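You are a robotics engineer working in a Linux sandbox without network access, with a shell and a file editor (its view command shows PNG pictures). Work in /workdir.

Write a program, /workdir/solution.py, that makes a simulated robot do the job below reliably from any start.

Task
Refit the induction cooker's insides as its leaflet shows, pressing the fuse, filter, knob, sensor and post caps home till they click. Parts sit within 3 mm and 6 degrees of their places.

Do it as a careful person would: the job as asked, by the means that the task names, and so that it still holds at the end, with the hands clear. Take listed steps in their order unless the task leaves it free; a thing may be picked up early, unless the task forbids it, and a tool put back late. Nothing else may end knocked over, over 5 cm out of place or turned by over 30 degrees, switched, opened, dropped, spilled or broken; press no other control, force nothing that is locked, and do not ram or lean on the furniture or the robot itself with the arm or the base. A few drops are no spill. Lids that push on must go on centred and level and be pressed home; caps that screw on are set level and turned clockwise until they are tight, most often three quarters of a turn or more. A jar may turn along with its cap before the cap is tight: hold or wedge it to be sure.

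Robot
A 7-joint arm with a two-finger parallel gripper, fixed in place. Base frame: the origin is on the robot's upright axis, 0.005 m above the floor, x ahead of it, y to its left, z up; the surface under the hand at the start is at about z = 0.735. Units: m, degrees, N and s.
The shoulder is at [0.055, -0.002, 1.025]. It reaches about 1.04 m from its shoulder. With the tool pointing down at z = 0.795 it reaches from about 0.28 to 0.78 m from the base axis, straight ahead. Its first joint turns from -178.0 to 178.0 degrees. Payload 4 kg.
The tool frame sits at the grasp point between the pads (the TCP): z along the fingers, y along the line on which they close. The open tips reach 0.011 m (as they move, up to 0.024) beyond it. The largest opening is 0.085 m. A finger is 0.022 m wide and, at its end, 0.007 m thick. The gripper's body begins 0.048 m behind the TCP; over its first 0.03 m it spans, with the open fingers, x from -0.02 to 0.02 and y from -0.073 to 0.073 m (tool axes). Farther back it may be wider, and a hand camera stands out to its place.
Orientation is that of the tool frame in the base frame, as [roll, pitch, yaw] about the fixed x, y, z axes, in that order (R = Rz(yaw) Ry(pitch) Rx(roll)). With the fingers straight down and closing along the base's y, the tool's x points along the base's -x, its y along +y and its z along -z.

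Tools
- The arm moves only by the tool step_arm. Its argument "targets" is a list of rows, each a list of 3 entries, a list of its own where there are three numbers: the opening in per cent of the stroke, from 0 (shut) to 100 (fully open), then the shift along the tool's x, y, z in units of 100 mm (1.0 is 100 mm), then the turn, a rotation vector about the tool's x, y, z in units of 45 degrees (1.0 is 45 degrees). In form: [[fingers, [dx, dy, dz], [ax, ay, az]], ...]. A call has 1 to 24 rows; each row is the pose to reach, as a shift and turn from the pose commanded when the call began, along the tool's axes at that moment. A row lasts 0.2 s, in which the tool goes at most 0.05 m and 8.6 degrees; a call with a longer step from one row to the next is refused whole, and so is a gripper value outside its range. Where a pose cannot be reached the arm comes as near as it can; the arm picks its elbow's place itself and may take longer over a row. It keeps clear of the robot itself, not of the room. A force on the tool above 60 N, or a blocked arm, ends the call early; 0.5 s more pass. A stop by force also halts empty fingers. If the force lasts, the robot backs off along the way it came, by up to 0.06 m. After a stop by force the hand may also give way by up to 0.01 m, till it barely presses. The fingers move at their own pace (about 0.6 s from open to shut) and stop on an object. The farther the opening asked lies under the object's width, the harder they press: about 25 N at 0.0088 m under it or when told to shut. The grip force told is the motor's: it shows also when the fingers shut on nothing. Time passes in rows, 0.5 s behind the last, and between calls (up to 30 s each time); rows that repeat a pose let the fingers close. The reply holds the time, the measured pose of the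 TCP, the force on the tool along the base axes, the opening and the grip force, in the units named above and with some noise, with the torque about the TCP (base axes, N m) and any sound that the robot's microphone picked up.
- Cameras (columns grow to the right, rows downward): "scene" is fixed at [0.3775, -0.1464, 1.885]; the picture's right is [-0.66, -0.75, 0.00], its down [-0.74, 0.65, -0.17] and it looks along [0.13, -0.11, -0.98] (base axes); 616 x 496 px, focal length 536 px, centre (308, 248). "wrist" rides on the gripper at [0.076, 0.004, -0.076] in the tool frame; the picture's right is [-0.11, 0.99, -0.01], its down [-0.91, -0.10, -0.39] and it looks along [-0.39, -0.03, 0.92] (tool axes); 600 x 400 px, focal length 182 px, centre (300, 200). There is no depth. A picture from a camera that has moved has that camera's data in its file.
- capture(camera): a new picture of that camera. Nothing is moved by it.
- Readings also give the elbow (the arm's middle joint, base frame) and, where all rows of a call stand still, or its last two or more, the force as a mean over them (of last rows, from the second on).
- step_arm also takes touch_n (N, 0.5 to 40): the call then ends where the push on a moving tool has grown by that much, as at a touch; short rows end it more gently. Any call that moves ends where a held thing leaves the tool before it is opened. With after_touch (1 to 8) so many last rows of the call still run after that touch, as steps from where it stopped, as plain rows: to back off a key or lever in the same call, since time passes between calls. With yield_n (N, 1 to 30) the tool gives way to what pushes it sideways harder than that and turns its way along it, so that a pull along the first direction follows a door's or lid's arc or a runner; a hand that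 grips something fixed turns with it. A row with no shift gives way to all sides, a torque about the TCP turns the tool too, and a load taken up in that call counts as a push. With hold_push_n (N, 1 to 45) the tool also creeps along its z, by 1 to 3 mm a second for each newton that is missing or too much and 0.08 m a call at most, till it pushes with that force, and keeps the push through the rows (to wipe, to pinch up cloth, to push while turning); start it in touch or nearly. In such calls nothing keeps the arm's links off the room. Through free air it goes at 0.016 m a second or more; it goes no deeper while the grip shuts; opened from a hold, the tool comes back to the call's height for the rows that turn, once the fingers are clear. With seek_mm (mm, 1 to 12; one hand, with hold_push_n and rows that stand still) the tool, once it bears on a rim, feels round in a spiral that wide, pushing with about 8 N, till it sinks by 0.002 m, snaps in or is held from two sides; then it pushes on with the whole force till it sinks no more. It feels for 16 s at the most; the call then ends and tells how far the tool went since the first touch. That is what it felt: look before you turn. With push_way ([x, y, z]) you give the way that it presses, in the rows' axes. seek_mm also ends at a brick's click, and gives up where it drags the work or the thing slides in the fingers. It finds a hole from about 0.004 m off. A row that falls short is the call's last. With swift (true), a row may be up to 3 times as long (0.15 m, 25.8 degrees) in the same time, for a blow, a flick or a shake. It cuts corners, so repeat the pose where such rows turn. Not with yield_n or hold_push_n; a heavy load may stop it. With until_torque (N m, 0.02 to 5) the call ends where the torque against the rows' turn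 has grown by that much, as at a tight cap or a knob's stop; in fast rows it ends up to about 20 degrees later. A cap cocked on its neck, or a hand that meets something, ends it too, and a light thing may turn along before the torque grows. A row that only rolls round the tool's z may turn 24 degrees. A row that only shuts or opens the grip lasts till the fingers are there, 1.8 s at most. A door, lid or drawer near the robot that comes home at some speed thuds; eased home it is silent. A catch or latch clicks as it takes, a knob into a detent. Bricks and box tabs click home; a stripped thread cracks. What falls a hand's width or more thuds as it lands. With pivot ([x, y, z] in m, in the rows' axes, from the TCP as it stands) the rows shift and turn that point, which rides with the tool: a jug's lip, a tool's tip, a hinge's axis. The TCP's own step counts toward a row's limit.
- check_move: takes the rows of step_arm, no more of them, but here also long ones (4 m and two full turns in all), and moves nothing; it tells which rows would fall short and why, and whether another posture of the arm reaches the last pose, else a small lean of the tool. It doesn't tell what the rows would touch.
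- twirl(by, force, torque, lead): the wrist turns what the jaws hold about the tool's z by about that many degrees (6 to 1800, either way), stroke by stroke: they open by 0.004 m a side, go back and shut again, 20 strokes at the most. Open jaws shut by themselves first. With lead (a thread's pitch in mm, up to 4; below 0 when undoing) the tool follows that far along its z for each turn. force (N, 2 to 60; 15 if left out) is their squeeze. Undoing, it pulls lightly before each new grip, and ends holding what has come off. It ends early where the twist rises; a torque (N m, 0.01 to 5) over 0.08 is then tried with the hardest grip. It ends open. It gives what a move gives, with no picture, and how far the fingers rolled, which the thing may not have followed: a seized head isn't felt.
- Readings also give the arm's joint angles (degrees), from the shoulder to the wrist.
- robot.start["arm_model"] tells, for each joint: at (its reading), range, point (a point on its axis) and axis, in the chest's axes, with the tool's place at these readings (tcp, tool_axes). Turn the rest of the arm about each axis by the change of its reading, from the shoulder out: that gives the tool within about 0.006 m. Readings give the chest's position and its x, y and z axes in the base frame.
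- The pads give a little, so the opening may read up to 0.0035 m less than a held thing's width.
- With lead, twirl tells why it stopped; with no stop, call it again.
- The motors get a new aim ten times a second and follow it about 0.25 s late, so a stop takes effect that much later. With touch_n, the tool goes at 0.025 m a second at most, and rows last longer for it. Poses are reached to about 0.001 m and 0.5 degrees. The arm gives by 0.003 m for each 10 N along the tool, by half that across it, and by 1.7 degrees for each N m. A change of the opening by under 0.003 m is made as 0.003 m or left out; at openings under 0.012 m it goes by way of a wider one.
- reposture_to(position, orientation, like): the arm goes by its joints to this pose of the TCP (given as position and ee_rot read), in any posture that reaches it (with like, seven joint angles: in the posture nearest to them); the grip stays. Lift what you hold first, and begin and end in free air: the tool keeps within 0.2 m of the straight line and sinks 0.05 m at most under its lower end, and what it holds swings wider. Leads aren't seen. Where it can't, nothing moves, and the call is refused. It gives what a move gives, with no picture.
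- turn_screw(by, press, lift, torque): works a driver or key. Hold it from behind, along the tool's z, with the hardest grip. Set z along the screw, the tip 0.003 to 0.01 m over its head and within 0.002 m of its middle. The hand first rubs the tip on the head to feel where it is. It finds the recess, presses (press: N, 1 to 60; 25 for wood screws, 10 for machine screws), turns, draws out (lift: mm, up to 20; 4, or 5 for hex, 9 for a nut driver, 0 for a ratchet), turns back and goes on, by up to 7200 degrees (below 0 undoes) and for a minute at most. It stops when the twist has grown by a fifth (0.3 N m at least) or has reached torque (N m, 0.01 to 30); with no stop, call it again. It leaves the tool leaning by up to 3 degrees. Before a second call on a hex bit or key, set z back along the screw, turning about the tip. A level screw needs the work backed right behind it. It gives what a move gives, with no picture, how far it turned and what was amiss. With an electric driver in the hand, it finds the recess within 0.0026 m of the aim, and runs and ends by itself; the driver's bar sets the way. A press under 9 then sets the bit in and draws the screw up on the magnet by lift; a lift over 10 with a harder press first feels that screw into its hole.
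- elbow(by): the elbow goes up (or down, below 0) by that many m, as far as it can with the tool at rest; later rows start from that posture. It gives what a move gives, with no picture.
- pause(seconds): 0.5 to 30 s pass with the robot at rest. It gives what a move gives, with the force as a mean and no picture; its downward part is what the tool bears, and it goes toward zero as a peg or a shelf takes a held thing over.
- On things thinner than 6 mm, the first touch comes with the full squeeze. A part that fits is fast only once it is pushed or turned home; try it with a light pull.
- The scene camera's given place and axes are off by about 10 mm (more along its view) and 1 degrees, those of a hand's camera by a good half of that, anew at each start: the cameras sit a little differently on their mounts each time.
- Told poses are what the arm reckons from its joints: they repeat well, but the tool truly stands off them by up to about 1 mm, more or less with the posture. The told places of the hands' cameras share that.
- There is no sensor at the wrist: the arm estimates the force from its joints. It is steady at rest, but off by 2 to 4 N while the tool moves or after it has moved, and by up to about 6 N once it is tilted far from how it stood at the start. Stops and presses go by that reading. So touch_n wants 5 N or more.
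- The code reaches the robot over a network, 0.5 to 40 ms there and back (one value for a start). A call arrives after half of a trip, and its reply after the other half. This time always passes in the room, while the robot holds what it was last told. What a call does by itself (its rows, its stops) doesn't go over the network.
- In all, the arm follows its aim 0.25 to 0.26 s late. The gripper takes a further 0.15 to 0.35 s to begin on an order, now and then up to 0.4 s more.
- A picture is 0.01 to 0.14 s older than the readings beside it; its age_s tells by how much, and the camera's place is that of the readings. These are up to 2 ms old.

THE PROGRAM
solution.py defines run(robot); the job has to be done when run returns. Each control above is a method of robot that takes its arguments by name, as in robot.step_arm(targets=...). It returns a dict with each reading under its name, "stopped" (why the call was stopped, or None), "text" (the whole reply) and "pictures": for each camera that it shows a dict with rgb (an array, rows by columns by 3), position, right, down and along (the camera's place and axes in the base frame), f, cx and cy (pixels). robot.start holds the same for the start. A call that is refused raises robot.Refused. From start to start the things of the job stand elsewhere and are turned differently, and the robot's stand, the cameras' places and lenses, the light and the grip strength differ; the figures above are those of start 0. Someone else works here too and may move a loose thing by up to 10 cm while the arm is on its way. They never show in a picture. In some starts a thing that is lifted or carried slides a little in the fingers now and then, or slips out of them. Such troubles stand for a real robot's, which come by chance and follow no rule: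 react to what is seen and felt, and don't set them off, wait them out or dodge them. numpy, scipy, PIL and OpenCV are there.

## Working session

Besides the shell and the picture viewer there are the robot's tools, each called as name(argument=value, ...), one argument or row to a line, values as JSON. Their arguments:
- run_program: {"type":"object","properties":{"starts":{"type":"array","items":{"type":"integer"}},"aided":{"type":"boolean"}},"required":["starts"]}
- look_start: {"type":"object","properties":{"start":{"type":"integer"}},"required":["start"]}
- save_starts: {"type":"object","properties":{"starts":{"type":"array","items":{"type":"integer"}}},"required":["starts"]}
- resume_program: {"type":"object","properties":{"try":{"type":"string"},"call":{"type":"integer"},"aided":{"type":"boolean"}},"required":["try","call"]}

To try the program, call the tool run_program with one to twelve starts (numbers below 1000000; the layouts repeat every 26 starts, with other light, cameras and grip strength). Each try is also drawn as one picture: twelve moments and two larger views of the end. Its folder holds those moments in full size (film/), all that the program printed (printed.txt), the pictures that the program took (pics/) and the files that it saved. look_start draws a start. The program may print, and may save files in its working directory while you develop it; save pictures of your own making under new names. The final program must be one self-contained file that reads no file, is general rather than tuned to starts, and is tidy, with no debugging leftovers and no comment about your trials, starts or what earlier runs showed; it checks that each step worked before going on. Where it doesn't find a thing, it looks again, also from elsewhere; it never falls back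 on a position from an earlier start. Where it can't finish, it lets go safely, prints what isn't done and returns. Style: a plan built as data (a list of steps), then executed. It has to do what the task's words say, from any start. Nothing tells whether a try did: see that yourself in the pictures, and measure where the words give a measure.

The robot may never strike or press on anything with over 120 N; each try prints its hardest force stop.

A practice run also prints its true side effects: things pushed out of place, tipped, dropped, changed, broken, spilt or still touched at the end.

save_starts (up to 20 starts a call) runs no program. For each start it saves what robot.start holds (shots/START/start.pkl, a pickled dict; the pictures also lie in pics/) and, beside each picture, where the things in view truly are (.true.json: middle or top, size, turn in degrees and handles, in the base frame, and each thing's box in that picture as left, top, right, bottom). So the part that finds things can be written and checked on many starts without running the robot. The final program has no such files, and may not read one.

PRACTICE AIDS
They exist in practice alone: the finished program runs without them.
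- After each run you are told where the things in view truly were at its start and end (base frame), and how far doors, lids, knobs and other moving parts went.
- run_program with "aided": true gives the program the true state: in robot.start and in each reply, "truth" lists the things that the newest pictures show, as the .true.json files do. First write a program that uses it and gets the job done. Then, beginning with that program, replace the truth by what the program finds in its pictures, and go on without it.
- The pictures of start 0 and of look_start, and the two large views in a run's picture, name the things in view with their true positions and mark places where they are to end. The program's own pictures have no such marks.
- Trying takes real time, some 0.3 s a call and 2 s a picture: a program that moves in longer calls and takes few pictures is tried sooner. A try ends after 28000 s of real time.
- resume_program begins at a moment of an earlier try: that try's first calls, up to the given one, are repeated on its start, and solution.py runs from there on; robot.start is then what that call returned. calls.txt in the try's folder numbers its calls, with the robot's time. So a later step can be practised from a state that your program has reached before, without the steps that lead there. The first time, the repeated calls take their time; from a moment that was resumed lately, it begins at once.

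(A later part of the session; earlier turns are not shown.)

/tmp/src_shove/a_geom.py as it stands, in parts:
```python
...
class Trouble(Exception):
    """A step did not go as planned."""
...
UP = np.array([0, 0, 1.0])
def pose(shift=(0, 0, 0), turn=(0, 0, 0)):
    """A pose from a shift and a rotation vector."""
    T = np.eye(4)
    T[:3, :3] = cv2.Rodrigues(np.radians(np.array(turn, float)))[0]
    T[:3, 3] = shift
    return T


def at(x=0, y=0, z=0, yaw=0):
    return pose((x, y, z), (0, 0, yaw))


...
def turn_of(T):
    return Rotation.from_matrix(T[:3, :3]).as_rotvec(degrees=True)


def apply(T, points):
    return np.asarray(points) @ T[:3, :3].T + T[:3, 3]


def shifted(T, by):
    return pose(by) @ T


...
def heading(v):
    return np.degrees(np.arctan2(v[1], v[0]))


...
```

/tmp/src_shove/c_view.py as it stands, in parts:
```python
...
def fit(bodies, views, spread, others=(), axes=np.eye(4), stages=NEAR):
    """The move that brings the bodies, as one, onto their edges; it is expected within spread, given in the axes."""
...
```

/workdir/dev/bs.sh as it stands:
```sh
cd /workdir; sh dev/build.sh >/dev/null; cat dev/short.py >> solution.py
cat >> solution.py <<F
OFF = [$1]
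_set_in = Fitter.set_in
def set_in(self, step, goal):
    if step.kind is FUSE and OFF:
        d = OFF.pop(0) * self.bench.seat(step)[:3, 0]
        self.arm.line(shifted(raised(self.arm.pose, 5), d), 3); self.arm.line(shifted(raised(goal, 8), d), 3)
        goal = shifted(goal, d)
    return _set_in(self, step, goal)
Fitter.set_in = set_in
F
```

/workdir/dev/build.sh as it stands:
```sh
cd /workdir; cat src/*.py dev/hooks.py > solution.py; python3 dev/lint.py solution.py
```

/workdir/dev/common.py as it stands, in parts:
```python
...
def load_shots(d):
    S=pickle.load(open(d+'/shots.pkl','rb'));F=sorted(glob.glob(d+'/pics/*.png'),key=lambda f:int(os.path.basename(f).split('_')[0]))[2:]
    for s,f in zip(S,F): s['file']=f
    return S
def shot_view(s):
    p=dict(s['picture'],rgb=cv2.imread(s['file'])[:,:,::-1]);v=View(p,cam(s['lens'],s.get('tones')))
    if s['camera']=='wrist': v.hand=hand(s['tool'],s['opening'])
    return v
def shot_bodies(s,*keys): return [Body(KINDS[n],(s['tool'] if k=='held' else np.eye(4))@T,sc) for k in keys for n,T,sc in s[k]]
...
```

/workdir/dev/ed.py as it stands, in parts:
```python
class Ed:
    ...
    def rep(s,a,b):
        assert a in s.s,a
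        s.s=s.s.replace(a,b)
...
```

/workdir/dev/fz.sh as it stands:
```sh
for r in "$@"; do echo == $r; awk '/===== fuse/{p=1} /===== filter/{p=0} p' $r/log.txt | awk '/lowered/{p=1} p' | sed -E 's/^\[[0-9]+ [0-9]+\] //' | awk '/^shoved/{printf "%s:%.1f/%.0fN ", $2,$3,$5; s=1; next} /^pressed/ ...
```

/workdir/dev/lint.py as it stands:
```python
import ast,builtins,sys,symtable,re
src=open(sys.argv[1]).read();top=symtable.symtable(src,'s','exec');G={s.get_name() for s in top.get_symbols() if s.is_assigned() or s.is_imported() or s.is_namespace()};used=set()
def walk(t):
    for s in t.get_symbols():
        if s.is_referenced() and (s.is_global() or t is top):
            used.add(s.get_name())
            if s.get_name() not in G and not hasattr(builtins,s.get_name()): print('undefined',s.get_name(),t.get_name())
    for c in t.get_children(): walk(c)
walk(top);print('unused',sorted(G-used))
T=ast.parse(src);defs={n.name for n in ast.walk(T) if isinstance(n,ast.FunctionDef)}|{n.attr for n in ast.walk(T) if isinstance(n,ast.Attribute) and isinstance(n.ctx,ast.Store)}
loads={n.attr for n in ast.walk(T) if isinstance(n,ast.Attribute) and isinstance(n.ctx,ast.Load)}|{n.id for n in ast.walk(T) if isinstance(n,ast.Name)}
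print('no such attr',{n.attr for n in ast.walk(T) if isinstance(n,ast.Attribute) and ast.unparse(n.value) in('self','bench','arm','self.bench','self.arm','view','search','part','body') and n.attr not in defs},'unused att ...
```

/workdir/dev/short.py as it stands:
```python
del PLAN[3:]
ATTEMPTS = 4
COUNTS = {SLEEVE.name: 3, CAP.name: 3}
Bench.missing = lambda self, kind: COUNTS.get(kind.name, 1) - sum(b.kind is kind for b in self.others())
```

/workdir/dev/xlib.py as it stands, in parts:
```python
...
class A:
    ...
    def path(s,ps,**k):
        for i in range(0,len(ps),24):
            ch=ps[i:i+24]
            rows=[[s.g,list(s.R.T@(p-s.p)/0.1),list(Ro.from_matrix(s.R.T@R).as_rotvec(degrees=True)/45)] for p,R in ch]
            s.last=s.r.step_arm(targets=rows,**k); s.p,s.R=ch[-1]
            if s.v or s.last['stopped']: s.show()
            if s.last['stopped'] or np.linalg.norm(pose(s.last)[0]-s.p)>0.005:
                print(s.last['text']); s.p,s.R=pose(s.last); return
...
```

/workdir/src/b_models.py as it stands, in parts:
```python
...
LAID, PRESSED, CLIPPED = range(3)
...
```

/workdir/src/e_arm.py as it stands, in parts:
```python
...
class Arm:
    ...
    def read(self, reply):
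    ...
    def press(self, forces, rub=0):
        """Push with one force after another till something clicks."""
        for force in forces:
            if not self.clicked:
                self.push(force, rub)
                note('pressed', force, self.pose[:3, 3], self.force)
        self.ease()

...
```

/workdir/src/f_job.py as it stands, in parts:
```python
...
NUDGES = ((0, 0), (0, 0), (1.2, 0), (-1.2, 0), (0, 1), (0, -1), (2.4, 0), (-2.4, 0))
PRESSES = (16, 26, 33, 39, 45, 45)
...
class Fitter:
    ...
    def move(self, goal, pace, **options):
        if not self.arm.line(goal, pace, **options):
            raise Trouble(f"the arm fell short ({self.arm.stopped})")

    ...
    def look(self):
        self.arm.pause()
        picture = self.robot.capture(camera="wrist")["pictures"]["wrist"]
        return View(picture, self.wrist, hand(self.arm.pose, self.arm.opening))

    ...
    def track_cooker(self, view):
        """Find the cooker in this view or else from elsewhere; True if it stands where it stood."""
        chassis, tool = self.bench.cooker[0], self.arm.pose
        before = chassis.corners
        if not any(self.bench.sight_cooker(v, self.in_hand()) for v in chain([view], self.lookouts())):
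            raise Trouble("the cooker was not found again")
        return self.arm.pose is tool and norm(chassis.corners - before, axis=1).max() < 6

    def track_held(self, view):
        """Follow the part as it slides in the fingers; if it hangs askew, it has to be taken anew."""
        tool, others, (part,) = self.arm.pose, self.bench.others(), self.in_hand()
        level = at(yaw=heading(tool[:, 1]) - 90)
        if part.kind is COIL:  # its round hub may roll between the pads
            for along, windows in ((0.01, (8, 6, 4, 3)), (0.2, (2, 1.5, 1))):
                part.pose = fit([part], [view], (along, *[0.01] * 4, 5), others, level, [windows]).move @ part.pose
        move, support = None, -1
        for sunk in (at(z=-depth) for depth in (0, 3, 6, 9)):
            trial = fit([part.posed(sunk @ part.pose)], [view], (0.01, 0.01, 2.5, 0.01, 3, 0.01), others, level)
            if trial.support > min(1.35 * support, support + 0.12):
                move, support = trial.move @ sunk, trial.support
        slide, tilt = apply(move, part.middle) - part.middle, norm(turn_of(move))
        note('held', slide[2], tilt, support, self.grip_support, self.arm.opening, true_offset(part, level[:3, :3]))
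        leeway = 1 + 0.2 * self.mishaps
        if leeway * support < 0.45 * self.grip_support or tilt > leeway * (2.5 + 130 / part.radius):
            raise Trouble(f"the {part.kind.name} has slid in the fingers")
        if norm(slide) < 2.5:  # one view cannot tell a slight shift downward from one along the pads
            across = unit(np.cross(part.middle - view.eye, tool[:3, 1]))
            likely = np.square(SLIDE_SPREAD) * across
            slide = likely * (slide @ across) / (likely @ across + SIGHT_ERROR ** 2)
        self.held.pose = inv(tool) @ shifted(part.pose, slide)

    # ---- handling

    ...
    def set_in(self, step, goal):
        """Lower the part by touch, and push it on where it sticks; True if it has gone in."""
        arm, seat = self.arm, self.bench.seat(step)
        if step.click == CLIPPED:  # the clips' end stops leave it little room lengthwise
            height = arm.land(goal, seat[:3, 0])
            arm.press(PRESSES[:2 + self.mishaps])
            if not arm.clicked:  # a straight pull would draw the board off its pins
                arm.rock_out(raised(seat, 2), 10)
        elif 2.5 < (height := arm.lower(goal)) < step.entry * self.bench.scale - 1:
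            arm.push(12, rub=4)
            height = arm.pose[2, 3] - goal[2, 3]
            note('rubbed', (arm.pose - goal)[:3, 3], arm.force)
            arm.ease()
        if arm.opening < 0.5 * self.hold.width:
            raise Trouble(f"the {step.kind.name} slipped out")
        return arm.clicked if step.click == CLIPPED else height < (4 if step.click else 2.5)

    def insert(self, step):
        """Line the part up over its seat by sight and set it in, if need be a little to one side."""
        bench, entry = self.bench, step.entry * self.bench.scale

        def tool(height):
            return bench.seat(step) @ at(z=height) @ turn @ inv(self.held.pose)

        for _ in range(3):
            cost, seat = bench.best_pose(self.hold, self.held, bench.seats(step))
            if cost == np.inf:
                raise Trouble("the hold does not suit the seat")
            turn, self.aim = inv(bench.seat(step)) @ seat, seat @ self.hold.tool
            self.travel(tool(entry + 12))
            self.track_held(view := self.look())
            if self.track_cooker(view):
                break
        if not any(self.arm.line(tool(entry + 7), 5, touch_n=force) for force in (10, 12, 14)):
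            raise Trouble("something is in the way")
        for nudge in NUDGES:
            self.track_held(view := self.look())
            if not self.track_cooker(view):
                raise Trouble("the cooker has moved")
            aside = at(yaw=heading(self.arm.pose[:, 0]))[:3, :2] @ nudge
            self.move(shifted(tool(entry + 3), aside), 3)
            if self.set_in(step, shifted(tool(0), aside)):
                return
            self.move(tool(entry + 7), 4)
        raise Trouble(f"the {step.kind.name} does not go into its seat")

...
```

```bash
cd /workdir && sh dev/fz.sh runs/056_* | grep -v "touch_n\|^cooker" | head -90
```

```text
== runs/056_start14314
lowered [-0.08  0.62  4.18] -0.500
lowered [-0.28 -0.48  4.08] 1.000
lowered [0.32 0.62 3.98] 0.100
lowered [ 0.22 -0.28  3.88] 1.700
P16 z787.3] P26 z787.2] 
held 0.354 6.490 0.459 0.477 9.300 (array([0.45, 0.26, 0.37]), 12)
lowered [ 0.25 -0.12  1.55] 1.200
P16 z787.3] 
   >> step_arm {'hold_push_n': 26} None {'heard': 'snap'}
P26 z785.2] 
seated [ 0.01  0.07 -0.02] 0.455 0.814 0.671 0.663
== runs/056_start52
lowered [-0.25 -0.26  4.77] 1.200
lowered [ 0.35 -0.46  4.67] -0.500
P16 z789. P26 z787.1] 
held 0.890 7.454 0.504 0.556 10.400 (array([ 0.46, -0.39,  1.55]), 10)
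lowered [0.15 0.02 3.66] -2.900
P16 z786.9] 
   >> step_arm {'hold_push_n': 26} None {'heard': 'snap'}
P26 z784.6] 
seated [-0.73  0.45 -0.05] 5.197 0.812 0.748 0.683
== runs/056_start56
lowered [-0.3  -0.08  5.38] 0.000
P16 z786.6] P26 z783.8] 
held 0.867 8.240 0.512 0.552 10.000 (array([ 0.29, -0.26, -0.46]), 11)
lowered [-0.56 -0.14  4.45] -1.400
lowered [ 0.04 -0.04  4.45] 1.500
P16 z783.9] P26 z783.8] 
held 1.331 8.278 0.473 0.552 10.000 (array([0.25, 0.03, 0.22]), 11)
lowered [-0.39  0.05  5.11] -0.300
P16 z784.3] P26 z783.9] 
held 0.216 6.649 0.569 0.552 10.000 (array([ 0.41, -0.21,  0.07]), 11)
lowered [-0.29  0.29  6.95] 0.200
P16 z783.7] P26 z783.5] 
held -1.021 4.957 0.558 0.552 10.000 (array([ 0.2 , -0.31, -0.52]), 11)
lowered [-0.27 -0.38  6.06] 0.700
lowered [-0.77 -0.08  3.16] -1.900
P16 z784.2] P26 z783.9] 
held 0.144 6.855 0.552 0.552 10.000 (array([ 0.24, -0.23, -0.39]), 11)
lowered [-0.   -0.36  2.14] 0.200
P16 z783.7] P26 z783.6] 
held 0.185 6.324 0.575 0.552 10.000 (array([ 0.8 , -0.1 ,  0.53]), 11)
lowered [-0.29 -0.46  5.04] -0.100
lowered [-0.49  0.74  4.54] 1.100
lowered [-0.19 -0.16  5.44] 2.800
P16 z784.5] P26 z784.1] 
held -1.325 4.970 0.602 0.552 10.000 (array([ 0.03, -0.32,  0.5 ]), 12)
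lowered [-0.08 -0.31  7.26] 0.500
P16 z788.6] P26 z786.6] 
TROUBLE the fuse does not go into its seat
aside [-13.04 566.68 760.24  -1.96  -1.23 -35.88] [0. 0. 1.]
lowered [ 0.44 -0.02  0.16] 1.800
straighten [-24.0, 17.1, -14.5, 89.7, 4.5, 73.7, -6.4]
seated [-0.59  0.79  2.63] 2.995 0.254 0.534 0.530
seated [-0.11 -0.02 -4.14] 4.749 0.306 0.442 0.400
inspect [1.31 0.67 0.64] [ 0.76  0.2  -0.  ] [-0. -0.  1.] (array([ 0.24, -0.2 ,  0.65]), 0)
examine [1.26 0.63 0.63] [-0.  0.  1.] (array([ 0.24, -0.11,  0.21]), 0)
hold 92.851 18 ((np.float64(10.094459187317215), np.float64(20.094459187317213), 30), array([-13.01, 569.5 , 760.76,  -1.87,  -1.18, -30.16]))
track [ 620.81 -130.    737.79] 0.643
track [ 620.77 -129.94  737.79] 0.671
track [ 620.86 -129.83  737.79] 0.648
width 10.000 10.094
held 0.883 0.015 0.438 0.511 10.000 (array([ 0.12, -0.27, -0.85]), 10)
held 0.428 0.932 0.509 0.511 10.000 (array([ 0.31, -0.5 , -1.1 ]), 10)
lowered [-0.1 -0.2  5.2] 0.300
P16 z785. 
   >> step_arm {'hold_push_n': 26} None {'heard': 'snap'}
P26 z782.2] 
seated [-0.4   0.95  0.03] 1.785 0.806 0.784 0.781
== runs/056_start61
lowered [ 0.05 -0.44  5.02] 0.100
P16 z786.9] P26 z784.5] 
held -0.524 5.185 0.464 0.563 9.900 (array([-0.01, -0.74, -0.43]), 11)
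lowered [0.6  0.   4.53] 0.000
lowered [-0.1   0.6   4.63] 2.600
P16 z784.9] P26 z784.9] 
held -0.079 6.545 0.451 0.563 9.900 (array([ 0.57, -0.05, -0.58]), 12)
lowered [ 0.48 -0.46  2.51] -1.400
P16 z784.9] P26 z784.9] 
held 1.294 7.775 0.468 0.563 9.900 (array([ 0.39, -0.07, -0.46]), 12)
lowered [-0.05 -0.29  7.1 ] -1.000
P16 z789.6] P26 z787.6] 
held -0.245 2.966 0.583 0.563 9.900 (array([ 0.07, -0.61, -0.66]), 10)
lowered [0.54 0.01 4.41] 0.100
lowered [0.14 0.11 4.41] 1.000
   >> step_arm {'hold_push_n': 16} None {'heard': 'snap'}
P16 z783. 
seated [-0.55  0.64 -0.01] 1.572 0.782 0.758 0.732
```

```bash
cd /workdir && export OMP_NUM_THREADS=1; cat > dev/fu10.py <<'E'
exec(open('/workdir/dev/common.py').read())
import re
for d in sys.argv[1:]:
    S=load_shots(d); txt=open(d+'/log.txt').read().split('=====')[3]
    for m in list(re.finditer(r'\[(\d+) \d+\] held',txt))[:12]:
        x=[x for x in S if x['call']<=int(m[1])][-1]; B=shot_bodies(x,'cooker'); (p,)=shot_bodies(x,'held'); v=shot_view(x)
        seat=B[1].pose@at(*np.array((58,-16,11.2))*B[1].scale)
        f=fit([p],[v],(.01,.01,2.5,.01,3,.01),B,seat)
        t={o['name']:o for o in x['truth']}
        print(d[5:],m[1],'board',t['power board']['centre'][2],t['power board'].get('tilt'),'fuse true',apply(inv(seat),np.array(t['ceramic fuse']['centre'])*1000),'believed',(inv(seat)@p.pose)[:3,3],(inv(seat)@f.move@p.pose)[:3,0])
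E
python3 dev/fu10.py runs/056_*
```

```text
056_start14314 115 board 0.764 0 fuse true [-0.85  0.11 52.77] believed [-0.66  0.11 52.97] [ 1.   -0.   -0.05]
056_start14314 118 board 0.764 0 fuse true [-0.6   0.19 11.2 ] believed [-0.31 -0.07 11.68] [ 1.    0.01 -0.01]
056_start14314 144 board 0.764 0 fuse true [-0.2   0.4  12.09] believed [ 0.25  0.66 11.72] [ 0.99 -0.    0.12]
056_start52 115 board 0.765 0 fuse true [ 0.2   0.37 56.83] believed [-0.17  0.62 55.76] [ 1.    0.   -0.01]
056_start52 118 board 0.765 0 fuse true [ 0.25  0.65 13.8 ] believed [ 0.08  0.14 13.16] [ 1. -0.  0.]
056_start52 136 board 0.765 0 fuse true [ 0.32  0.83 13.33] believed [ 0.79  0.44 11.78] [0.99 0.   0.13]
056_start56 188 board 0.762 0 fuse true [-1.9   0.79 55.05] believed [-0.8   0.45 55.26] [-1. -0.  0.]
056_start56 191 board 0.762 0 fuse true [-0.58 -0.79 11.73] believed [ 0.22 -0.51 12.56] [-1.   -0.   -0.03]
056_start56 205 board 0.762 0 fuse true [-0.22  0.62 11.64] believed [ 0.07  0.36 12.1 ] [-0.99  0.   -0.15]
056_start56 221 board 0.762 0 fuse true [ 0.53 -0.06 12.19] believed [ 0.78 -0.02 11.97] [-0.99 -0.   -0.14]
056_start56 233 board 0.762 0 fuse true [-0.25  0.24 11.99] believed [ 0.17  0.03 11.92] [-0.99 -0.   -0.12]
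056_start56 245 board 0.762 0 fuse true [-0.06  0.74 12.03] believed [ 0.14  0.43 12.55] [-1.   -0.   -0.08]
056_start56 261 board 0.762 0 fuse true [-0.31  0.9  11.97] believed [-0.07  0.67 12.36] [-0.99  0.   -0.12]
056_start56 273 board 0.762 0 fuse true [-0.91 -0.19 12.75] believed [-0.11 -0.29 12.22] [-0.99  0.   -0.11]
056_start56 293 board 0.762 0 fuse true [ 0.48 -0.31 11.75] believed [ 0.51 -0.63 11.24] [-1.    0.   -0.09]
056_start56 367 board 0.762 0 fuse true [-1.06  0.8  56.23] believed [-0.94  0.53 57.08] [1.   0.01 0.  ]
056_start56 370 board 0.762 0 fuse true [ 0.18  0.33 11.57] believed [ 0.49 -0.17 12.67] [ 1.   -0.    0.01]
056_start61 115 board 0.762 0 fuse true [-0.03  0.24 56.12] believed [ 0.15  0.28 56.28] [-1.    0.    0.02]
056_start61 118 board 0.762 0 fuse true [ 0.54  0.21 11.91] believed [ 0.03  0.14 12.76] [-1.    0.   -0.04]
056_start61 132 board 0.762 0 fuse true [-0.63  0.14 11.96] believed [-0.64 -0.59 12.39] [-1.   -0.   -0.09]
056_start61 148 board 0.762 0 fuse true [-0.94  0.66 11.99] believed [-0.37  0.61 12.57] [-0.99  0.   -0.11]
056_start61 160 board 0.762 0 fuse true [-0.67 -0.4  10.98] believed [-0.28 -0.47 11.44] [-0.99  0.   -0.14]
056_start61 172 board 0.762 0 fuse true [-1.25  0.98 11.83] believed [-1.18  0.37 12.49] [-1.   -0.01 -0.05]
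```

```bash
cd /workdir && python3 - <<'E'
import sys; sys.path.insert(0,'dev')
from ed import Ed
with Ed('src/f_job.py') as e:
    e.rep('''        """Follow the part as it slides in the fingers; if it hangs askew, it has to be taken anew."""
''','''        """Follow the part as it slides in the fingers; if it hangs askew, it has to be taken anew.

        Returns its droop: a level vector toward its lower side, as long as the tilt in degrees.
        """
''')
    e.rep('''        self.held.pose = inv(tool) @ shifted(part.pose, slide)
''','''        self.held.pose = inv(tool) @ shifted(part.pose, slide)
        return np.cross(turn_of(move), UP)
''')
    e.rep('''        for nudge in NUDGES:
            self.track_held(view := self.look())
            if not self.track_cooker(view):
                raise Trouble("the cooker has moved")
            aside = at(yaw=heading(self.arm.pose[:, 0]))[:3, :2] @ nudge
''','''        aside = None
        for nudge in NUDGES:
            droop = self.track_held(view := self.look())
            if not self.track_cooker(view):
                raise Trouble("the cooker has moved")
            if step.click == CLIPPED and aside is not None:
                aside += droop / 7  # a fuse that rode on an end stop droops toward the end that has room
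            else:
                aside = at(yaw=heading(self.arm.pose[:, 0]))[:3, :2] @ nudge
''')
E
sh dev/bs.sh -1.7
```

```text
(no output)
```

run_program(
  starts=[61,56,57,70],
  aided=true,
)

```text
start 61: the program ran to its end; ended at 254 s after 146 calls; force stops 0; side effects: none; picture: runs/057_start61/film.png
truly, at the start (base frame, m): cooker chassis middle [0.409, -0.356, 0.765], turned 36.0 degrees; power board middle [0.666, -0.252, 0.748], turned -126.0 degrees; heat sink middle [0.723, -0.057, 0.746], turned -53.0 degrees; cooling fan middle [0.627, 0.009, 0.743], turned -23.0 degrees; display board middle [0.459, -0.08, 0.743], turned -138.0 degrees; induction coil middle [0.244, -0.689, 0.743], turned 109.0 degrees; blue sleeve middle [0.029, -0.678, 0.748], turned 0.0 degrees; blue sleeve middle [0.541, -0.14, 0.748], turned -49.0 degrees; blue sleeve middle [0.131, -0.521, 0.748], turned 155.0 degrees; ceramic fuse middle [0.658, -0.079, 0.747], turned 49.0 degrees; mains filter middle [-0.035, -0.594, 0.746], turned -58.0 degrees; red dial knob middle [0.06, -0.527, 0.741], turned -163.0 degrees; heat sensor middle [0.112, -0.607, 0.743], turned 100.0 degrees; green post cap middle [0.562, -0.249, 0.741], turned 103.0 degrees; green post cap middle [0.062, -0.489, 0.741], turned -10.0 degrees; green post cap middle [0.104, -0.442, 0.741], turned 177.0 degrees
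truly, at the end (base frame, m): cooker chassis middle [0.409, -0.355, 0.765], turned 36.0 degrees; power board middle [0.354, -0.28, 0.762], turned 36.0 degrees; heat sink middle [0.301, -0.297, 0.764], turned 36.0 degrees; cooling fan middle [0.627, 0.009, 0.743], turned -23.0 degrees; display board middle [0.459, -0.08, 0.743], turned -138.0 degrees; induction coil middle [0.244, -0.689, 0.743], turned 109.0 degrees; blue sleeve middle [0.029, -0.678, 0.748], turned 0.0 degrees; blue sleeve middle [0.541, -0.14, 0.748], turned -49.0 degrees; blue sleeve middle [0.131, -0.521, 0.748], turned 155.0 degrees; ceramic fuse middle [0.414, -0.257, 0.76], turned 36.0 degrees; mains filter middle [-0.035, -0.594, 0.746], turned -58.0 degrees; red dial knob middle [0.06, -0.527, 0.741], turned -163.0 degrees; heat sensor middle [0.112, -0.607, 0.743], turned 100.0 degrees; green post cap middle [0.562, -0.249, 0.741], turned 103.0 degrees; green post cap middle [0.062, -0.489, 0.741], turned -10.0 degrees; green post cap middle [0.104, -0.442, 0.741], turned 177.0 degrees
All parts are fitted.

start 56: the program ran to its end; ended at 456 s after 220 calls; force stops 0; side effects: none; picture: runs/057_start56/film.png
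truly, at the start (base frame, m): cooker chassis middle [0.512, -0.401, 0.764], turned -123.0 degrees; power board middle [0.791, -0.264, 0.747], turned -142.0 degrees; heat sink middle [0.682, 0.049, 0.746], turned -114.0 degrees; cooling fan middle [0.624, -0.223, 0.742], turned 177.0 degrees; display board middle [0.55, -0.07, 0.742], turned -143.0 degrees; induction coil middle [0.309, -0.669, 0.742], turned -112.0 degrees; blue sleeve middle [0.3, -0.516, 0.747], turned 164.0 degrees; blue sleeve middle [0.294, -0.34, 0.747], turned -42.0 degrees; blue sleeve middle [0.359, -0.56, 0.747], turned -9.0 degrees; ceramic fuse middle [0.55, -0.19, 0.746], turned 45.0 degrees; mains filter middle [0.099, -0.563, 0.745], turned -123.0 degrees; red dial knob middle [0.206, -0.449, 0.74], turned -21.0 degrees; heat sensor middle [0.686, -0.08, 0.742], turned 34.0 degrees; green post cap middle [0.384, -0.233, 0.74], turned 140.0 degrees; green post cap middle [0.203, -0.533, 0.74], turned 60.0 degrees; green post cap middle [0.161, -0.557, 0.74], turned 164.0 degrees
truly, at the end (base frame, m): cooker chassis middle [0.513, -0.401, 0.764], turned -123.0 degrees; power board middle [0.59, -0.451, 0.762], turned -123.0 degrees; heat sink middle [0.633, -0.415, 0.763], turned 58.0 degrees; cooling fan middle [0.624, -0.223, 0.742], turned 177.0 degrees; display board middle [0.55, -0.07, 0.742], turned -143.0 degrees; induction coil middle [0.309, -0.669, 0.742], turned -112.0 degrees; blue sleeve middle [0.3, -0.516, 0.747], turned 164.0 degrees; blue sleeve middle [0.294, -0.34, 0.747], turned -42.0 degrees; blue sleeve middle [0.359, -0.56, 0.747], turned -9.0 degrees; ceramic fuse middle [0.543, -0.493, 0.759], turned -123.0 degrees; mains filter middle [0.099, -0.563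, 0.745], turned -123.0 degrees; red dial knob middle [0.206, -0.449, 0.74], turned -21.0 degrees; heat sensor middle [0.686, -0.08, 0.742], turned 34.0 degrees; green post cap middle [0.384, -0.233, 0.74], turned 140.0 degrees; green post cap middle [0.203, -0.533, 0.74], turned 60.0 degrees; green post cap middle [0.161, -0.557, 0.74], turned 164.0 degrees
All parts are fitted.

start 57: the program ran to its end; ended at 274 s after 152 calls; force stops 0; side effects: none; picture: runs/057_start57/film.png
truly, at the start (base frame, m): cooker chassis middle [0.614, -0.203, 0.77], turned 172.0 degrees; power board middle [0.721, 0.132, 0.753], turned 86.0 degrees; heat sink middle [0.574, 0.025, 0.752], turned 167.0 degrees; cooling fan middle [0.51, 0.273, 0.748], turned -126.0 degrees; display board middle [0.477, 0.097, 0.749], turned -104.0 degrees; induction coil middle [0.662, -0.614, 0.748], turned 49.0 degrees; blue sleeve middle [0.537, 0.085, 0.754], turned -44.0 degrees; blue sleeve middle [0.491, -0.482, 0.754], turned -54.0 degrees; blue sleeve middle [0.453, -0.292, 0.754], turned -112.0 degrees; ceramic fuse middle [0.576, 0.15, 0.752], turned 85.0 degrees; mains filter middle [0.789, -0.18, 0.752], turned -8.0 degrees; red dial knob middle [0.821, -0.023, 0.747], turned -78.0 degrees; heat sensor middle [0.426, -0.553, 0.748], turned 76.0 degrees; green post cap middle [0.446, -0.075, 0.747], turned 170.0 degrees; green post cap middle [0.432, -0.136, 0.747], turned 126.0 degrees; green post cap middle [0.525, -0.423, 0.747], turned 164.0 degrees
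truly, at the end (base frame, m): cooker chassis middle [0.614, -0.203, 0.77], turned 172.0 degrees; power board middle [0.601, -0.292, 0.768], turned 172.0 degrees; heat sink middle [0.65, -0.315, 0.769], turned 172.0 degrees; cooling fan middle [0.51, 0.273, 0.748], turned -126.0 degrees; display board middle [0.477, 0.097, 0.749], turned -104.0 degrees; induction coil middle [0.662, -0.614, 0.748], turned 49.0 degrees; blue sleeve middle [0.537, 0.085, 0.754], turned -44.0 degrees; blue sleeve middle [0.491, -0.482, 0.754], turned -54.0 degrees; blue sleeve middle [0.453, -0.292, 0.754], turned -112.0 degrees; ceramic fuse middle [0.545, -0.268, 0.765], turned 172.0 degrees; mains filter middle [0.789, -0.18, 0.752], turned -8.0 degrees; red dial knob middle [0.821, -0.023, 0.747], turned -78.0 degrees; heat sensor middle [0.426, -0.553, 0.748], turned 76.0 degrees; green post cap middle [0.446, -0.075, 0.747], turned 170.0 degrees; green post cap middle [0.432, -0.136, 0.747], turned 126.0 degrees; green post cap middle [0.525, -0.423, 0.747], turned 164.0 degrees
All parts are fitted.

start 70: the program ran to its end; ended at 334 s after 198 calls; force stops 0; side effects: none; picture: runs/057_start70/film.png
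truly, at the start (base frame, m): cooker chassis middle [0.555, -0.166, 0.766], turned -103.0 degrees; power board middle [0.711, 0.164, 0.749], turned -82.0 degrees; heat sink middle [0.591, 0.036, 0.747], turned -94.0 degrees; cooling fan middle [0.582, 0.254, 0.744], turned 80.0 degrees; display board middle [0.406, 0.116, 0.744], turned -96.0 degrees; induction coil middle [0.57, -0.43, 0.744], turned -95.0 degrees; blue sleeve middle [0.382, -0.441, 0.749], turned 170.0 degrees; blue sleeve middle [0.437, -0.398, 0.749], turned 1.0 degrees; blue sleeve middle [0.383, -0.072, 0.749], turned 56.0 degrees; ceramic fuse middle [0.492, 0.036, 0.748], turned 71.0 degrees; mains filter middle [0.496, 0.174, 0.747], turned -38.0 degrees; red dial knob middle [0.58, 0.18, 0.742], turned -34.0 degrees; heat sensor middle [0.364, -0.216, 0.744], turned -55.0 degrees; green post cap middle [0.405, -0.598, 0.742], turned -155.0 degrees; green post cap middle [0.394, -0.376, 0.742], turned -37.0 degrees; green post cap middle [0.355, -0.483, 0.742], turned -72.0 degrees
truly, at the end (base frame, m): cooker chassis middle [0.556, -0.166, 0.766], turned -103.0 degrees; power board middle [0.645, -0.187, 0.764], turned -103.0 degrees; heat sink middle [0.673, -0.14, 0.765], turned -103.0 degrees; cooling fan middle [0.582, 0.254, 0.744], turned 80.0 degrees; display board middle [0.406, 0.116, 0.744], turned -96.0 degrees; induction coil middle [0.57, -0.43, 0.744], turned -95.0 degrees; blue sleeve middle [0.382, -0.441, 0.749], turned 170.0 degrees; blue sleeve middle [0.437, -0.398, 0.749], turned 1.0 degrees; blue sleeve middle [0.383, -0.072, 0.749], turned 56.0 degrees; ceramic fuse middle [0.615, -0.242, 0.761], turned -103.0 degrees; mains filter middle [0.496, 0.174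, 0.747], turned -38.0 degrees; red dial knob middle [0.58, 0.18, 0.742], turned -34.0 degrees; heat sensor middle [0.364, -0.216, 0.744], turned -55.0 degrees; green post cap middle [0.405, -0.598, 0.742], turned -155.0 degrees; green post cap middle [0.394, -0.376, 0.742], turned -37.0 degrees; green post cap middle [0.355, -0.483, 0.742], turned -72.0 degrees
Mishap: the arm was stopped on its way (stopped in row 6: the held thing left the tool; the commanded pose is now the measured one).
All parts are fitted.
```

```bash
cd /workdir && sh dev/fz.sh runs/057_* | grep -v "touch_n\|^cooker" | head -90
```

```text
== runs/057_start56
lowered [0.05 0.02 5.25] 1.200
P16 z786.7] P26 z786.7] 
held 0.013 0.086 0.623 0.527 10.000 (array([ 0.44,  0.31, -0.55]), 10)
lowered [ 0.03 -0.23  5.1 ] 0.400
   >> step_arm {'hold_push_n': 16} None {'heard': 'snap'}
P16 z781.9] 
seated [ 0.19  0.62 -0.07] 1.671 0.842 0.831 0.807
== runs/057_start57
lowered [0.4  0.04 5.76] 0.700
lowered [ 0.2  -0.06  5.56] 2.300
P16 z793.5] P26 z791.7] 
held -0.247 2.690 0.607 0.572 9.500 (array([ 0.94, -0.13, -2.2 ]), 11)
lowered [-0.11 -0.14  3.65] -1.400
P16 z791.7] 
   >> step_arm {'hold_push_n': 26} None {'heard': 'snap'}
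P26 z789. 
seated [-0.14 -0.13 -0.01] 0.882 0.855 0.741 0.724
== runs/057_start61
lowered [0.35 0.02 5.41] -0.800
P16 z787.7] P26 z787.5] 
held -2.623 1.115 0.502 0.478 9.900 (array([ 0.35, -1.06, -1.22]), 10)
lowered [0.31 0.08 3.07] 2.700
   >> step_arm {'hold_push_n': 16} None {'heard': 'snap'}
P16 z783.6] 
seated [-0.24  1.19 -0.03] 2.071 0.756 0.691 0.687
== runs/057_start70
lowered [ 0.54 -0.29  5.41] -0.600
P16 z789.1] P26 z789.3] 
held -0.300 3.368 0.361 0.396 10.000 (array([ 0.39, -0.26, -0.75]), 11)
lowered [-0.52  0.59  5.52] -2.200
lowered [-0.02 -0.51  5.02] 0.900
lowered [-0.02  0.09  5.72] 1.800
   >> step_arm {'hold_push_n': 16} None {'heard': 'snap'}
P16 z784.5] 
seated [-0.21  0.81 -0.01] 1.408 0.867 0.694 0.668
```

```bash
cd /workdir && sh dev/bs.sh 1.7
```

```text
(no output)
```

run_program(
  starts=[61,56,57],
  aided=true,
)

```text
start 61: the program ran to its end; ended at 661 s after 365 calls; force stops 0; side effects: none; picture: runs/058_start61/film.png
truly, at the start (base frame, m): cooker chassis middle [0.409, -0.356, 0.765], turned 36.0 degrees; power board middle [0.666, -0.252, 0.748], turned -126.0 degrees; heat sink middle [0.723, -0.057, 0.746], turned -53.0 degrees; cooling fan middle [0.627, 0.009, 0.743], turned -23.0 degrees; display board middle [0.459, -0.08, 0.743], turned -138.0 degrees; induction coil middle [0.244, -0.689, 0.743], turned 109.0 degrees; blue sleeve middle [0.029, -0.678, 0.748], turned 0.0 degrees; blue sleeve middle [0.541, -0.14, 0.748], turned -49.0 degrees; blue sleeve middle [0.131, -0.521, 0.748], turned 155.0 degrees; ceramic fuse middle [0.658, -0.079, 0.747], turned 49.0 degrees; mains filter middle [-0.035, -0.594, 0.746], turned -58.0 degrees; red dial knob middle [0.06, -0.527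, 0.741], turned -163.0 degrees; heat sensor middle [0.112, -0.607, 0.743], turned 100.0 degrees; green post cap middle [0.562, -0.249, 0.741], turned 103.0 degrees; green post cap middle [0.062, -0.489, 0.741], turned -10.0 degrees; green post cap middle [0.104, -0.442, 0.741], turned 177.0 degrees
truly, at the end (base frame, m): cooker chassis middle [0.407, -0.356, 0.765], turned 36.0 degrees; power board middle [0.351, -0.281, 0.762], turned 36.0 degrees; heat sink middle [0.299, -0.298, 0.764], turned 36.0 degrees; cooling fan middle [0.627, 0.009, 0.743], turned -23.0 degrees; display board middle [0.459, -0.08, 0.743], turned -138.0 degrees; induction coil middle [0.244, -0.689, 0.743], turned 109.0 degrees; blue sleeve middle [0.029, -0.678, 0.748], turned 0.0 degrees; blue sleeve middle [0.541, -0.14, 0.748], turned -49.0 degrees; blue sleeve middle [0.131, -0.521, 0.748], turned 155.0 degrees; ceramic fuse middle [0.411, -0.258, 0.76], turned 36.0 degrees; mains filter middle [-0.035, -0.594, 0.746], turned -58.0 degrees; red dial knob middle [0.06, -0.527, 0.741], turned -163.0 degrees; heat sensor middle [0.112, -0.607, 0.743], turned 100.0 degrees; green post cap middle [0.562, -0.249, 0.741], turned 103.0 degrees; green post cap middle [0.062, -0.489, 0.741], turned -10.0 degrees; green post cap middle [0.104, -0.442, 0.741], turned 177.0 degrees
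Mishap: the fuse does not go into its seat.
All parts are fitted.

start 56: the program ran to its end; ended at 557 s after 268 calls; force stops 0; side effects: none; picture: runs/058_start56/film.png
truly, at the start (base frame, m): cooker chassis middle [0.512, -0.401, 0.764], turned -123.0 degrees; power board middle [0.791, -0.264, 0.747], turned -142.0 degrees; heat sink middle [0.682, 0.049, 0.746], turned -114.0 degrees; cooling fan middle [0.624, -0.223, 0.742], turned 177.0 degrees; display board middle [0.55, -0.07, 0.742], turned -143.0 degrees; induction coil middle [0.309, -0.669, 0.742], turned -112.0 degrees; blue sleeve middle [0.3, -0.516, 0.747], turned 164.0 degrees; blue sleeve middle [0.294, -0.34, 0.747], turned -42.0 degrees; blue sleeve middle [0.359, -0.56, 0.747], turned -9.0 degrees; ceramic fuse middle [0.55, -0.19, 0.746], turned 45.0 degrees; mains filter middle [0.099, -0.563, 0.745], turned -123.0 degrees; red dial knob middle [0.206, -0.449, 0.74], turned -21.0 degrees; heat sensor middle [0.686, -0.08, 0.742], turned 34.0 degrees; green post cap middle [0.384, -0.233, 0.74], turned 140.0 degrees; green post cap middle [0.203, -0.533, 0.74], turned 60.0 degrees; green post cap middle [0.161, -0.557, 0.74], turned 164.0 degrees
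truly, at the end (base frame, m): cooker chassis middle [0.513, -0.401, 0.764], turned -123.0 degrees; power board middle [0.591, -0.45, 0.762], turned -123.0 degrees; heat sink middle [0.633, -0.415, 0.763], turned 57.0 degrees; cooling fan middle [0.624, -0.223, 0.742], turned 177.0 degrees; display board middle [0.55, -0.07, 0.742], turned -143.0 degrees; induction coil middle [0.309, -0.669, 0.742], turned -112.0 degrees; blue sleeve middle [0.3, -0.516, 0.747], turned 164.0 degrees; blue sleeve middle [0.294, -0.34, 0.747], turned -42.0 degrees; blue sleeve middle [0.359, -0.56, 0.747], turned -9.0 degrees; ceramic fuse middle [0.544, -0.492, 0.759], turned -123.0 degrees; mains filter middle [0.099, -0.563, 0.745], turned -123.0 degrees; red dial knob middle [0.206, -0.449, 0.74], turned -21.0 degrees; heat sensor middle [0.686, -0.08, 0.742], turned 34.0 degrees; green post cap middle [0.384, -0.233, 0.74], turned 140.0 degrees; green post cap middle [0.203, -0.533, 0.74], turned 60.0 degrees; green post cap middle [0.161, -0.557, 0.74], turned 164.0 degrees
All parts are fitted.

start 57: the program ran to its end; ended at 275 s after 148 calls; force stops 0; side effects: none; picture: runs/058_start57/film.png
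truly, at the start (base frame, m): cooker chassis middle [0.614, -0.203, 0.77], turned 172.0 degrees; power board middle [0.721, 0.132, 0.753], turned 86.0 degrees; heat sink middle [0.574, 0.025, 0.752], turned 167.0 degrees; cooling fan middle [0.51, 0.273, 0.748], turned -126.0 degrees; display board middle [0.477, 0.097, 0.749], turned -104.0 degrees; induction coil middle [0.662, -0.614, 0.748], turned 49.0 degrees; blue sleeve middle [0.537, 0.085, 0.754], turned -44.0 degrees; blue sleeve middle [0.491, -0.482, 0.754], turned -54.0 degrees; blue sleeve middle [0.453, -0.292, 0.754], turned -112.0 degrees; ceramic fuse middle [0.576, 0.15, 0.752], turned 85.0 degrees; mains filter middle [0.789, -0.18, 0.752], turned -8.0 degrees; red dial knob middle [0.821, -0.023, 0.747], turned -78.0 degrees; heat sensor middle [0.426, -0.553, 0.748], turned 76.0 degrees; green post cap middle [0.446, -0.075, 0.747], turned 170.0 degrees; green post cap middle [0.432, -0.136, 0.747], turned 126.0 degrees; green post cap middle [0.525, -0.423, 0.747], turned 164.0 degrees
truly, at the end (base frame, m): cooker chassis middle [0.614, -0.203, 0.77], turned 172.0 degrees; power board middle [0.602, -0.292, 0.768], turned 172.0 degrees; heat sink middle [0.65, -0.315, 0.769], turned 172.0 degrees; cooling fan middle [0.51, 0.273, 0.748], turned -126.0 degrees; display board middle [0.477, 0.097, 0.749], turned -104.0 degrees; induction coil middle [0.662, -0.614, 0.748], turned 49.0 degrees; blue sleeve middle [0.537, 0.085, 0.754], turned -44.0 degrees; blue sleeve middle [0.491, -0.482, 0.754], turned -54.0 degrees; blue sleeve middle [0.453, -0.292, 0.754], turned -112.0 degrees; ceramic fuse middle [0.546, -0.268, 0.765], turned 172.0 degrees; mains filter middle [0.789, -0.18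, 0.752], turned -8.0 degrees; red dial knob middle [0.821, -0.023, 0.747], turned -78.0 degrees; heat sensor middle [0.426, -0.553, 0.748], turned 76.0 degrees; green post cap middle [0.446, -0.075, 0.747], turned 170.0 degrees; green post cap middle [0.432, -0.136, 0.747], turned 126.0 degrees; green post cap middle [0.525, -0.423, 0.747], turned 164.0 degrees
All parts are fitted.
```

```bash
cd /workdir && sh dev/fz.sh runs/058_* | grep -v "touch_n\|^cooker" | head -90; sh dev/build.sh; cat dev/endcheck.py dev/sum.py; ls runs/058_start56
```

```text
== runs/058_start56
lowered [ 0.17 -0.27  5.36] -0.400
P16 z786.6] P26 z783.9] 
held 1.587 7.074 0.451 0.502 10.000 (array([ 0.58, -0.68,  0.17]), 11)
lowered [-0.12 -0.27  4.97] -0.300
P16 z783.7] P26 z783.6] 
held -0.366 3.411 0.499 0.502 10.000 (array([0.19, 0.18, 0.38]), 11)
lowered [-0.22 -0.25  6.16] 0.700
P16 z783.7] P26 z783.6] 
held -1.492 2.523 0.593 0.502 10.000 (array([-0.12, -0.44, -0.29]), 11)
lowered [ 0.03 -0.24  7.01] -0.200
P16 z788.2] P26 z786.4] 
held -0.716 1.936 0.584 0.502 10.000 (array([0.19, 0.01, 0.32]), 10)
lowered [-0.59  0.07  5.35] -0.300
P16 z786.5] P26 z786.3] 
held -1.267 3.278 0.547 0.502 10.000 (array([ 0.18, -0.5 , -0.55]), 10)
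lowered [ 0.   -0.36  4.56] 0.200
   >> step_arm {'hold_push_n': 16} None {'heard': 'snap'}
P16 z781.9] 
seated [ 0.15  0.74 -0.07] 1.574 0.858 0.842 0.819
== runs/058_start57
lowered [ 0.16 -0.26  5.42] 2.400
P16 z793.3] P26 z791.4] 
held -0.515 5.574 0.576 0.667 9.500 (array([ 0.51, -0.4 , -1.21]), 13)
lowered [0.24 0.08 2.44] -0.800
P16 z791.2] 
   >> step_arm {'hold_push_n': 26} None {'heard': 'snap'}
P26 z789.4] 
seated [ 0.37 -0.43 -0.06] 1.280 0.865 0.773 0.763
== runs/058_start61
lowered [ 0.09 -0.45  5.25] 0.000
P16 z786.9] P26 z784.3] 
held -0.290 4.320 0.457 0.519 9.900 (array([-0.72,  0.16, -0.35]), 12)
lowered [ 0.62 -0.36  2.44] -1.300
P16 z784.3] P26 z784.3] 
held -0.586 3.939 0.519 0.519 9.900 (array([-0.63, -0.04,  0.6 ]), 12)
lowered [-0.53 -0.51  6.51] 0.600
lowered [0.57 0.19 3.81] 0.200
lowered [ 0.47 -0.31  1.81] 1.100
P16 z784. P26 z783.9] 
held -0.176 4.494 0.490 0.519 9.900 (array([-0.5 , -0.25, -0.21]), 12)
lowered [-0.37 -0.17  6.51] 0.200
lowered [ 0.03 -0.07  6.31] 0.700
P16 z788.5] P26 z786.9] 
held 0.087 1.472 0.529 0.519 9.900 (array([-0.05,  0.2 ,  0.59]), 10)
lowered [0.36 0.39 4.9 ] 2.100
lowered [-0.04  0.09  4.7 ] 0.600
P16 z786.8] P26 z786.7] 
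held -0.573 1.279 0.517 0.519 9.900 (array([ 0.19, -0.03, -0.01]), 11)
lowered [0.38 0.21 4.2 ] -0.100
lowered [0.38 0.21 4.7 ] 3.200
lowered [ 0.18 -0.19  4.9 ] 2.200
P16 z786.7] P26 z786.7] 
held -0.530 1.605 0.499 0.519 9.900 (array([-0.42,  0.25, -0.26]), 11)
lowered [ 0.12 -0.12  4.19] 0.100
P16 z786.4] P26 z786.4] 
held 1.141 2.695 0.489 0.519 9.900 (array([ 0.37, -0.29,  0.46]), 11)
lowered [ 0.15 -0.38  4.36] 0.600
P16 z786.5] P26 z786.5] 
TROUBLE the fuse does not go into its seat
aside [-69.07 537.65 760.68 -35.93 -21.19 -29.23] [-0.  0.  1.]
lowered [0.49 0.26 0.82] 0.500
seated [-0.14  1.11  6.06] 7.698 0.321 0.608 0.548
seated [ 0.71 -0.85 -1.88] 3.518 0.241 0.474 0.411
straighten [-83.8, 42.1, -86.7, 88.6, 41.8, 88.8, 30.8]
inspect [1.43 0.71 0.72] [0.14 0.09 0.  ] [ 0. -0.  1.] (array([-0.14, -0.09, -0.05]), 0)
examine [1.37 0.68 0.7 ] [ 0.   -0.67  0.74] (array([-0.23, -0.01, -0.5 ]), 0)
hold inf 18 False
hold 117.147 24 ((np.float64(10.15893672590978), np.float64(16.15893672590978), np.float64(60.0)), array([-70.19, 540.04, 761.52, -35.02,  14.72, -10.19]))
track [ 250.27 -510.44  738.5 ] 0.739
track [ 250.19 -510.42  738.5 ] 0.737
track [ 250.14 -510.4   738.5 ] 0.683
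width 9.300 10.159
aside [-69.19 535.01 762.32  -5.81   0.01   0.1 ] [ 0. -0.  1.]
lowered [ 0.07 -0.08  0.68] 1.000
inspect [1.43 0.71 0.72] [2.83 0.66 0.72] [ 0.   -0.24  0.97] (array([ 0.17,  0.34, -0.76]), 60)
examine [1.44 0.69 0.74] [0.   0.08 1.  ] (array([ 0.39,  0.33, -0.39]), 60)
hold 105.249 18 ((np.float64(10.15893672590978), np.float64(20.15893672590978), 30), array([-68.67, 529.34, 761.3 ,  -3.83,  -6.49, -29.52]))
track [ 252.74 -499.21  738.39] 0.712
track [ 252.69 -499.24  738.39] 0.695
track [ 252.7  -499.27  738.39] 0.747
width 9.900 10.159
held -0.335 0.591 0.575 0.638 9.900 (array([ 0.31, -0.5 , -0.35]), 46)
held 0.613 0.032 0.556 0.638 9.900 (array([ 0.02, -0.26, -0.01]), 46)
lowered [ 0.2  -0.25  4.29] -1.000
   >> step_arm {'hold_push_n': 16} None {'heard': 'snap'}
P16 z783. 
seated [-0.35  0.27 -0.06] 1.864 0.775 0.743 0.737
unused ['NAMES']
no such attr set() unused attr {'__getattr__'}
exec(open('/workdir/dev/common.py').read())
K=dict(P=POWER_BOARD,H=HEAT_SINK,F=FAN,D=DISPLAY,I=COIL,S=SLEEVE,U=FUSE,M=FILTER,K=KNOB,N=SENSOR,G=CAP)
def seat(s): return s.seat if s.host is CHASSIS else seat(next(t for t in PLAN if t.kind is s.host))@s.seat
for l in open('/tmp/end.txt'):
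    n,r=l.split(':');R=[x.split() for x in r.split(';')];C=at(*map(float,R[0][1:]));out=[]
    for sc in np.arange(.9,1.1,.002):
        e=[min(norm(apply(inv(C),[*map(float,x[1:4])])-sc*(apply(seat(s),s.kind.shape.middle)-CHASSIS.shape.middle)) for s in PLAN if s.kind is K[x[0]]) for x in R[1:]]
        out.append((np.sum(np.square(e)),sc,max(e),K[R[1+np.argmax(e)][0]].name))
    a=max(abs(wrap(float(x[4])-float(R[0][4]),K[x[0]].period)) for x in R[1:] if len(x)>4)
    print(n,'scale %.3f  worst %.1f mm (%s)'%min(out)[1:],' worst turn',a,' parts listed',len(R)-1)
import sys,re
for d in sys.argv[1:]:
    print(d)
    for blk in open(d+'/log.txt').read().split('=====')[1:]:
        T=re.findall(r'\[(\d+) \d+\] (?:TROUBLE|GAVE) (.*)',blk);name=blk.split('\n')[0].strip()
        if T: print('  ',name,'asides',blk.count('aside'),'|'.join(c+' '+t.replace('the '+name,'').replace('the ','').replace('is not where it was seen','notseen').replace('does not lie as it was seen','notlie').strip()[:34] for c,t in T))
calls.txt
film
film.png
joints.txt
log.txt
pics
printed.txt
shots.pkl
solution.py
```

```bash
cd /workdir && python3 - <<'E'
import sys; sys.path.insert(0,'dev')
from ed import Ed
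with Ed('src/f_job.py') as e:
    e.rep('''        aside = None
        for nudge in NUDGES:''','''        for nudge in NUDGES:''')
    e.rep('''            if step.click == CLIPPED and aside is not None:
                aside += droop / 7  # a fuse that rode on an end stop droops toward the end that has room
            else:
                aside = at(yaw=heading(self.arm.pose[:, 0]))[:3, :2] @ nudge
''','''            aside = at(yaw=heading(self.arm.pose[:, 0]))[:3, :2] @ nudge
            if step.click == CLIPPED and norm(droop) > 3:
                aside += droop / 8  # a fuse that rode on an end stop droops toward the end that has room
''')
    e.rep("arm.press(PRESSES[:2 + self.mishaps])","arm.press(PRESSES[:4 + self.mishaps])")
E
sh dev/bs.sh 1.7
```

```text
(no output)
```

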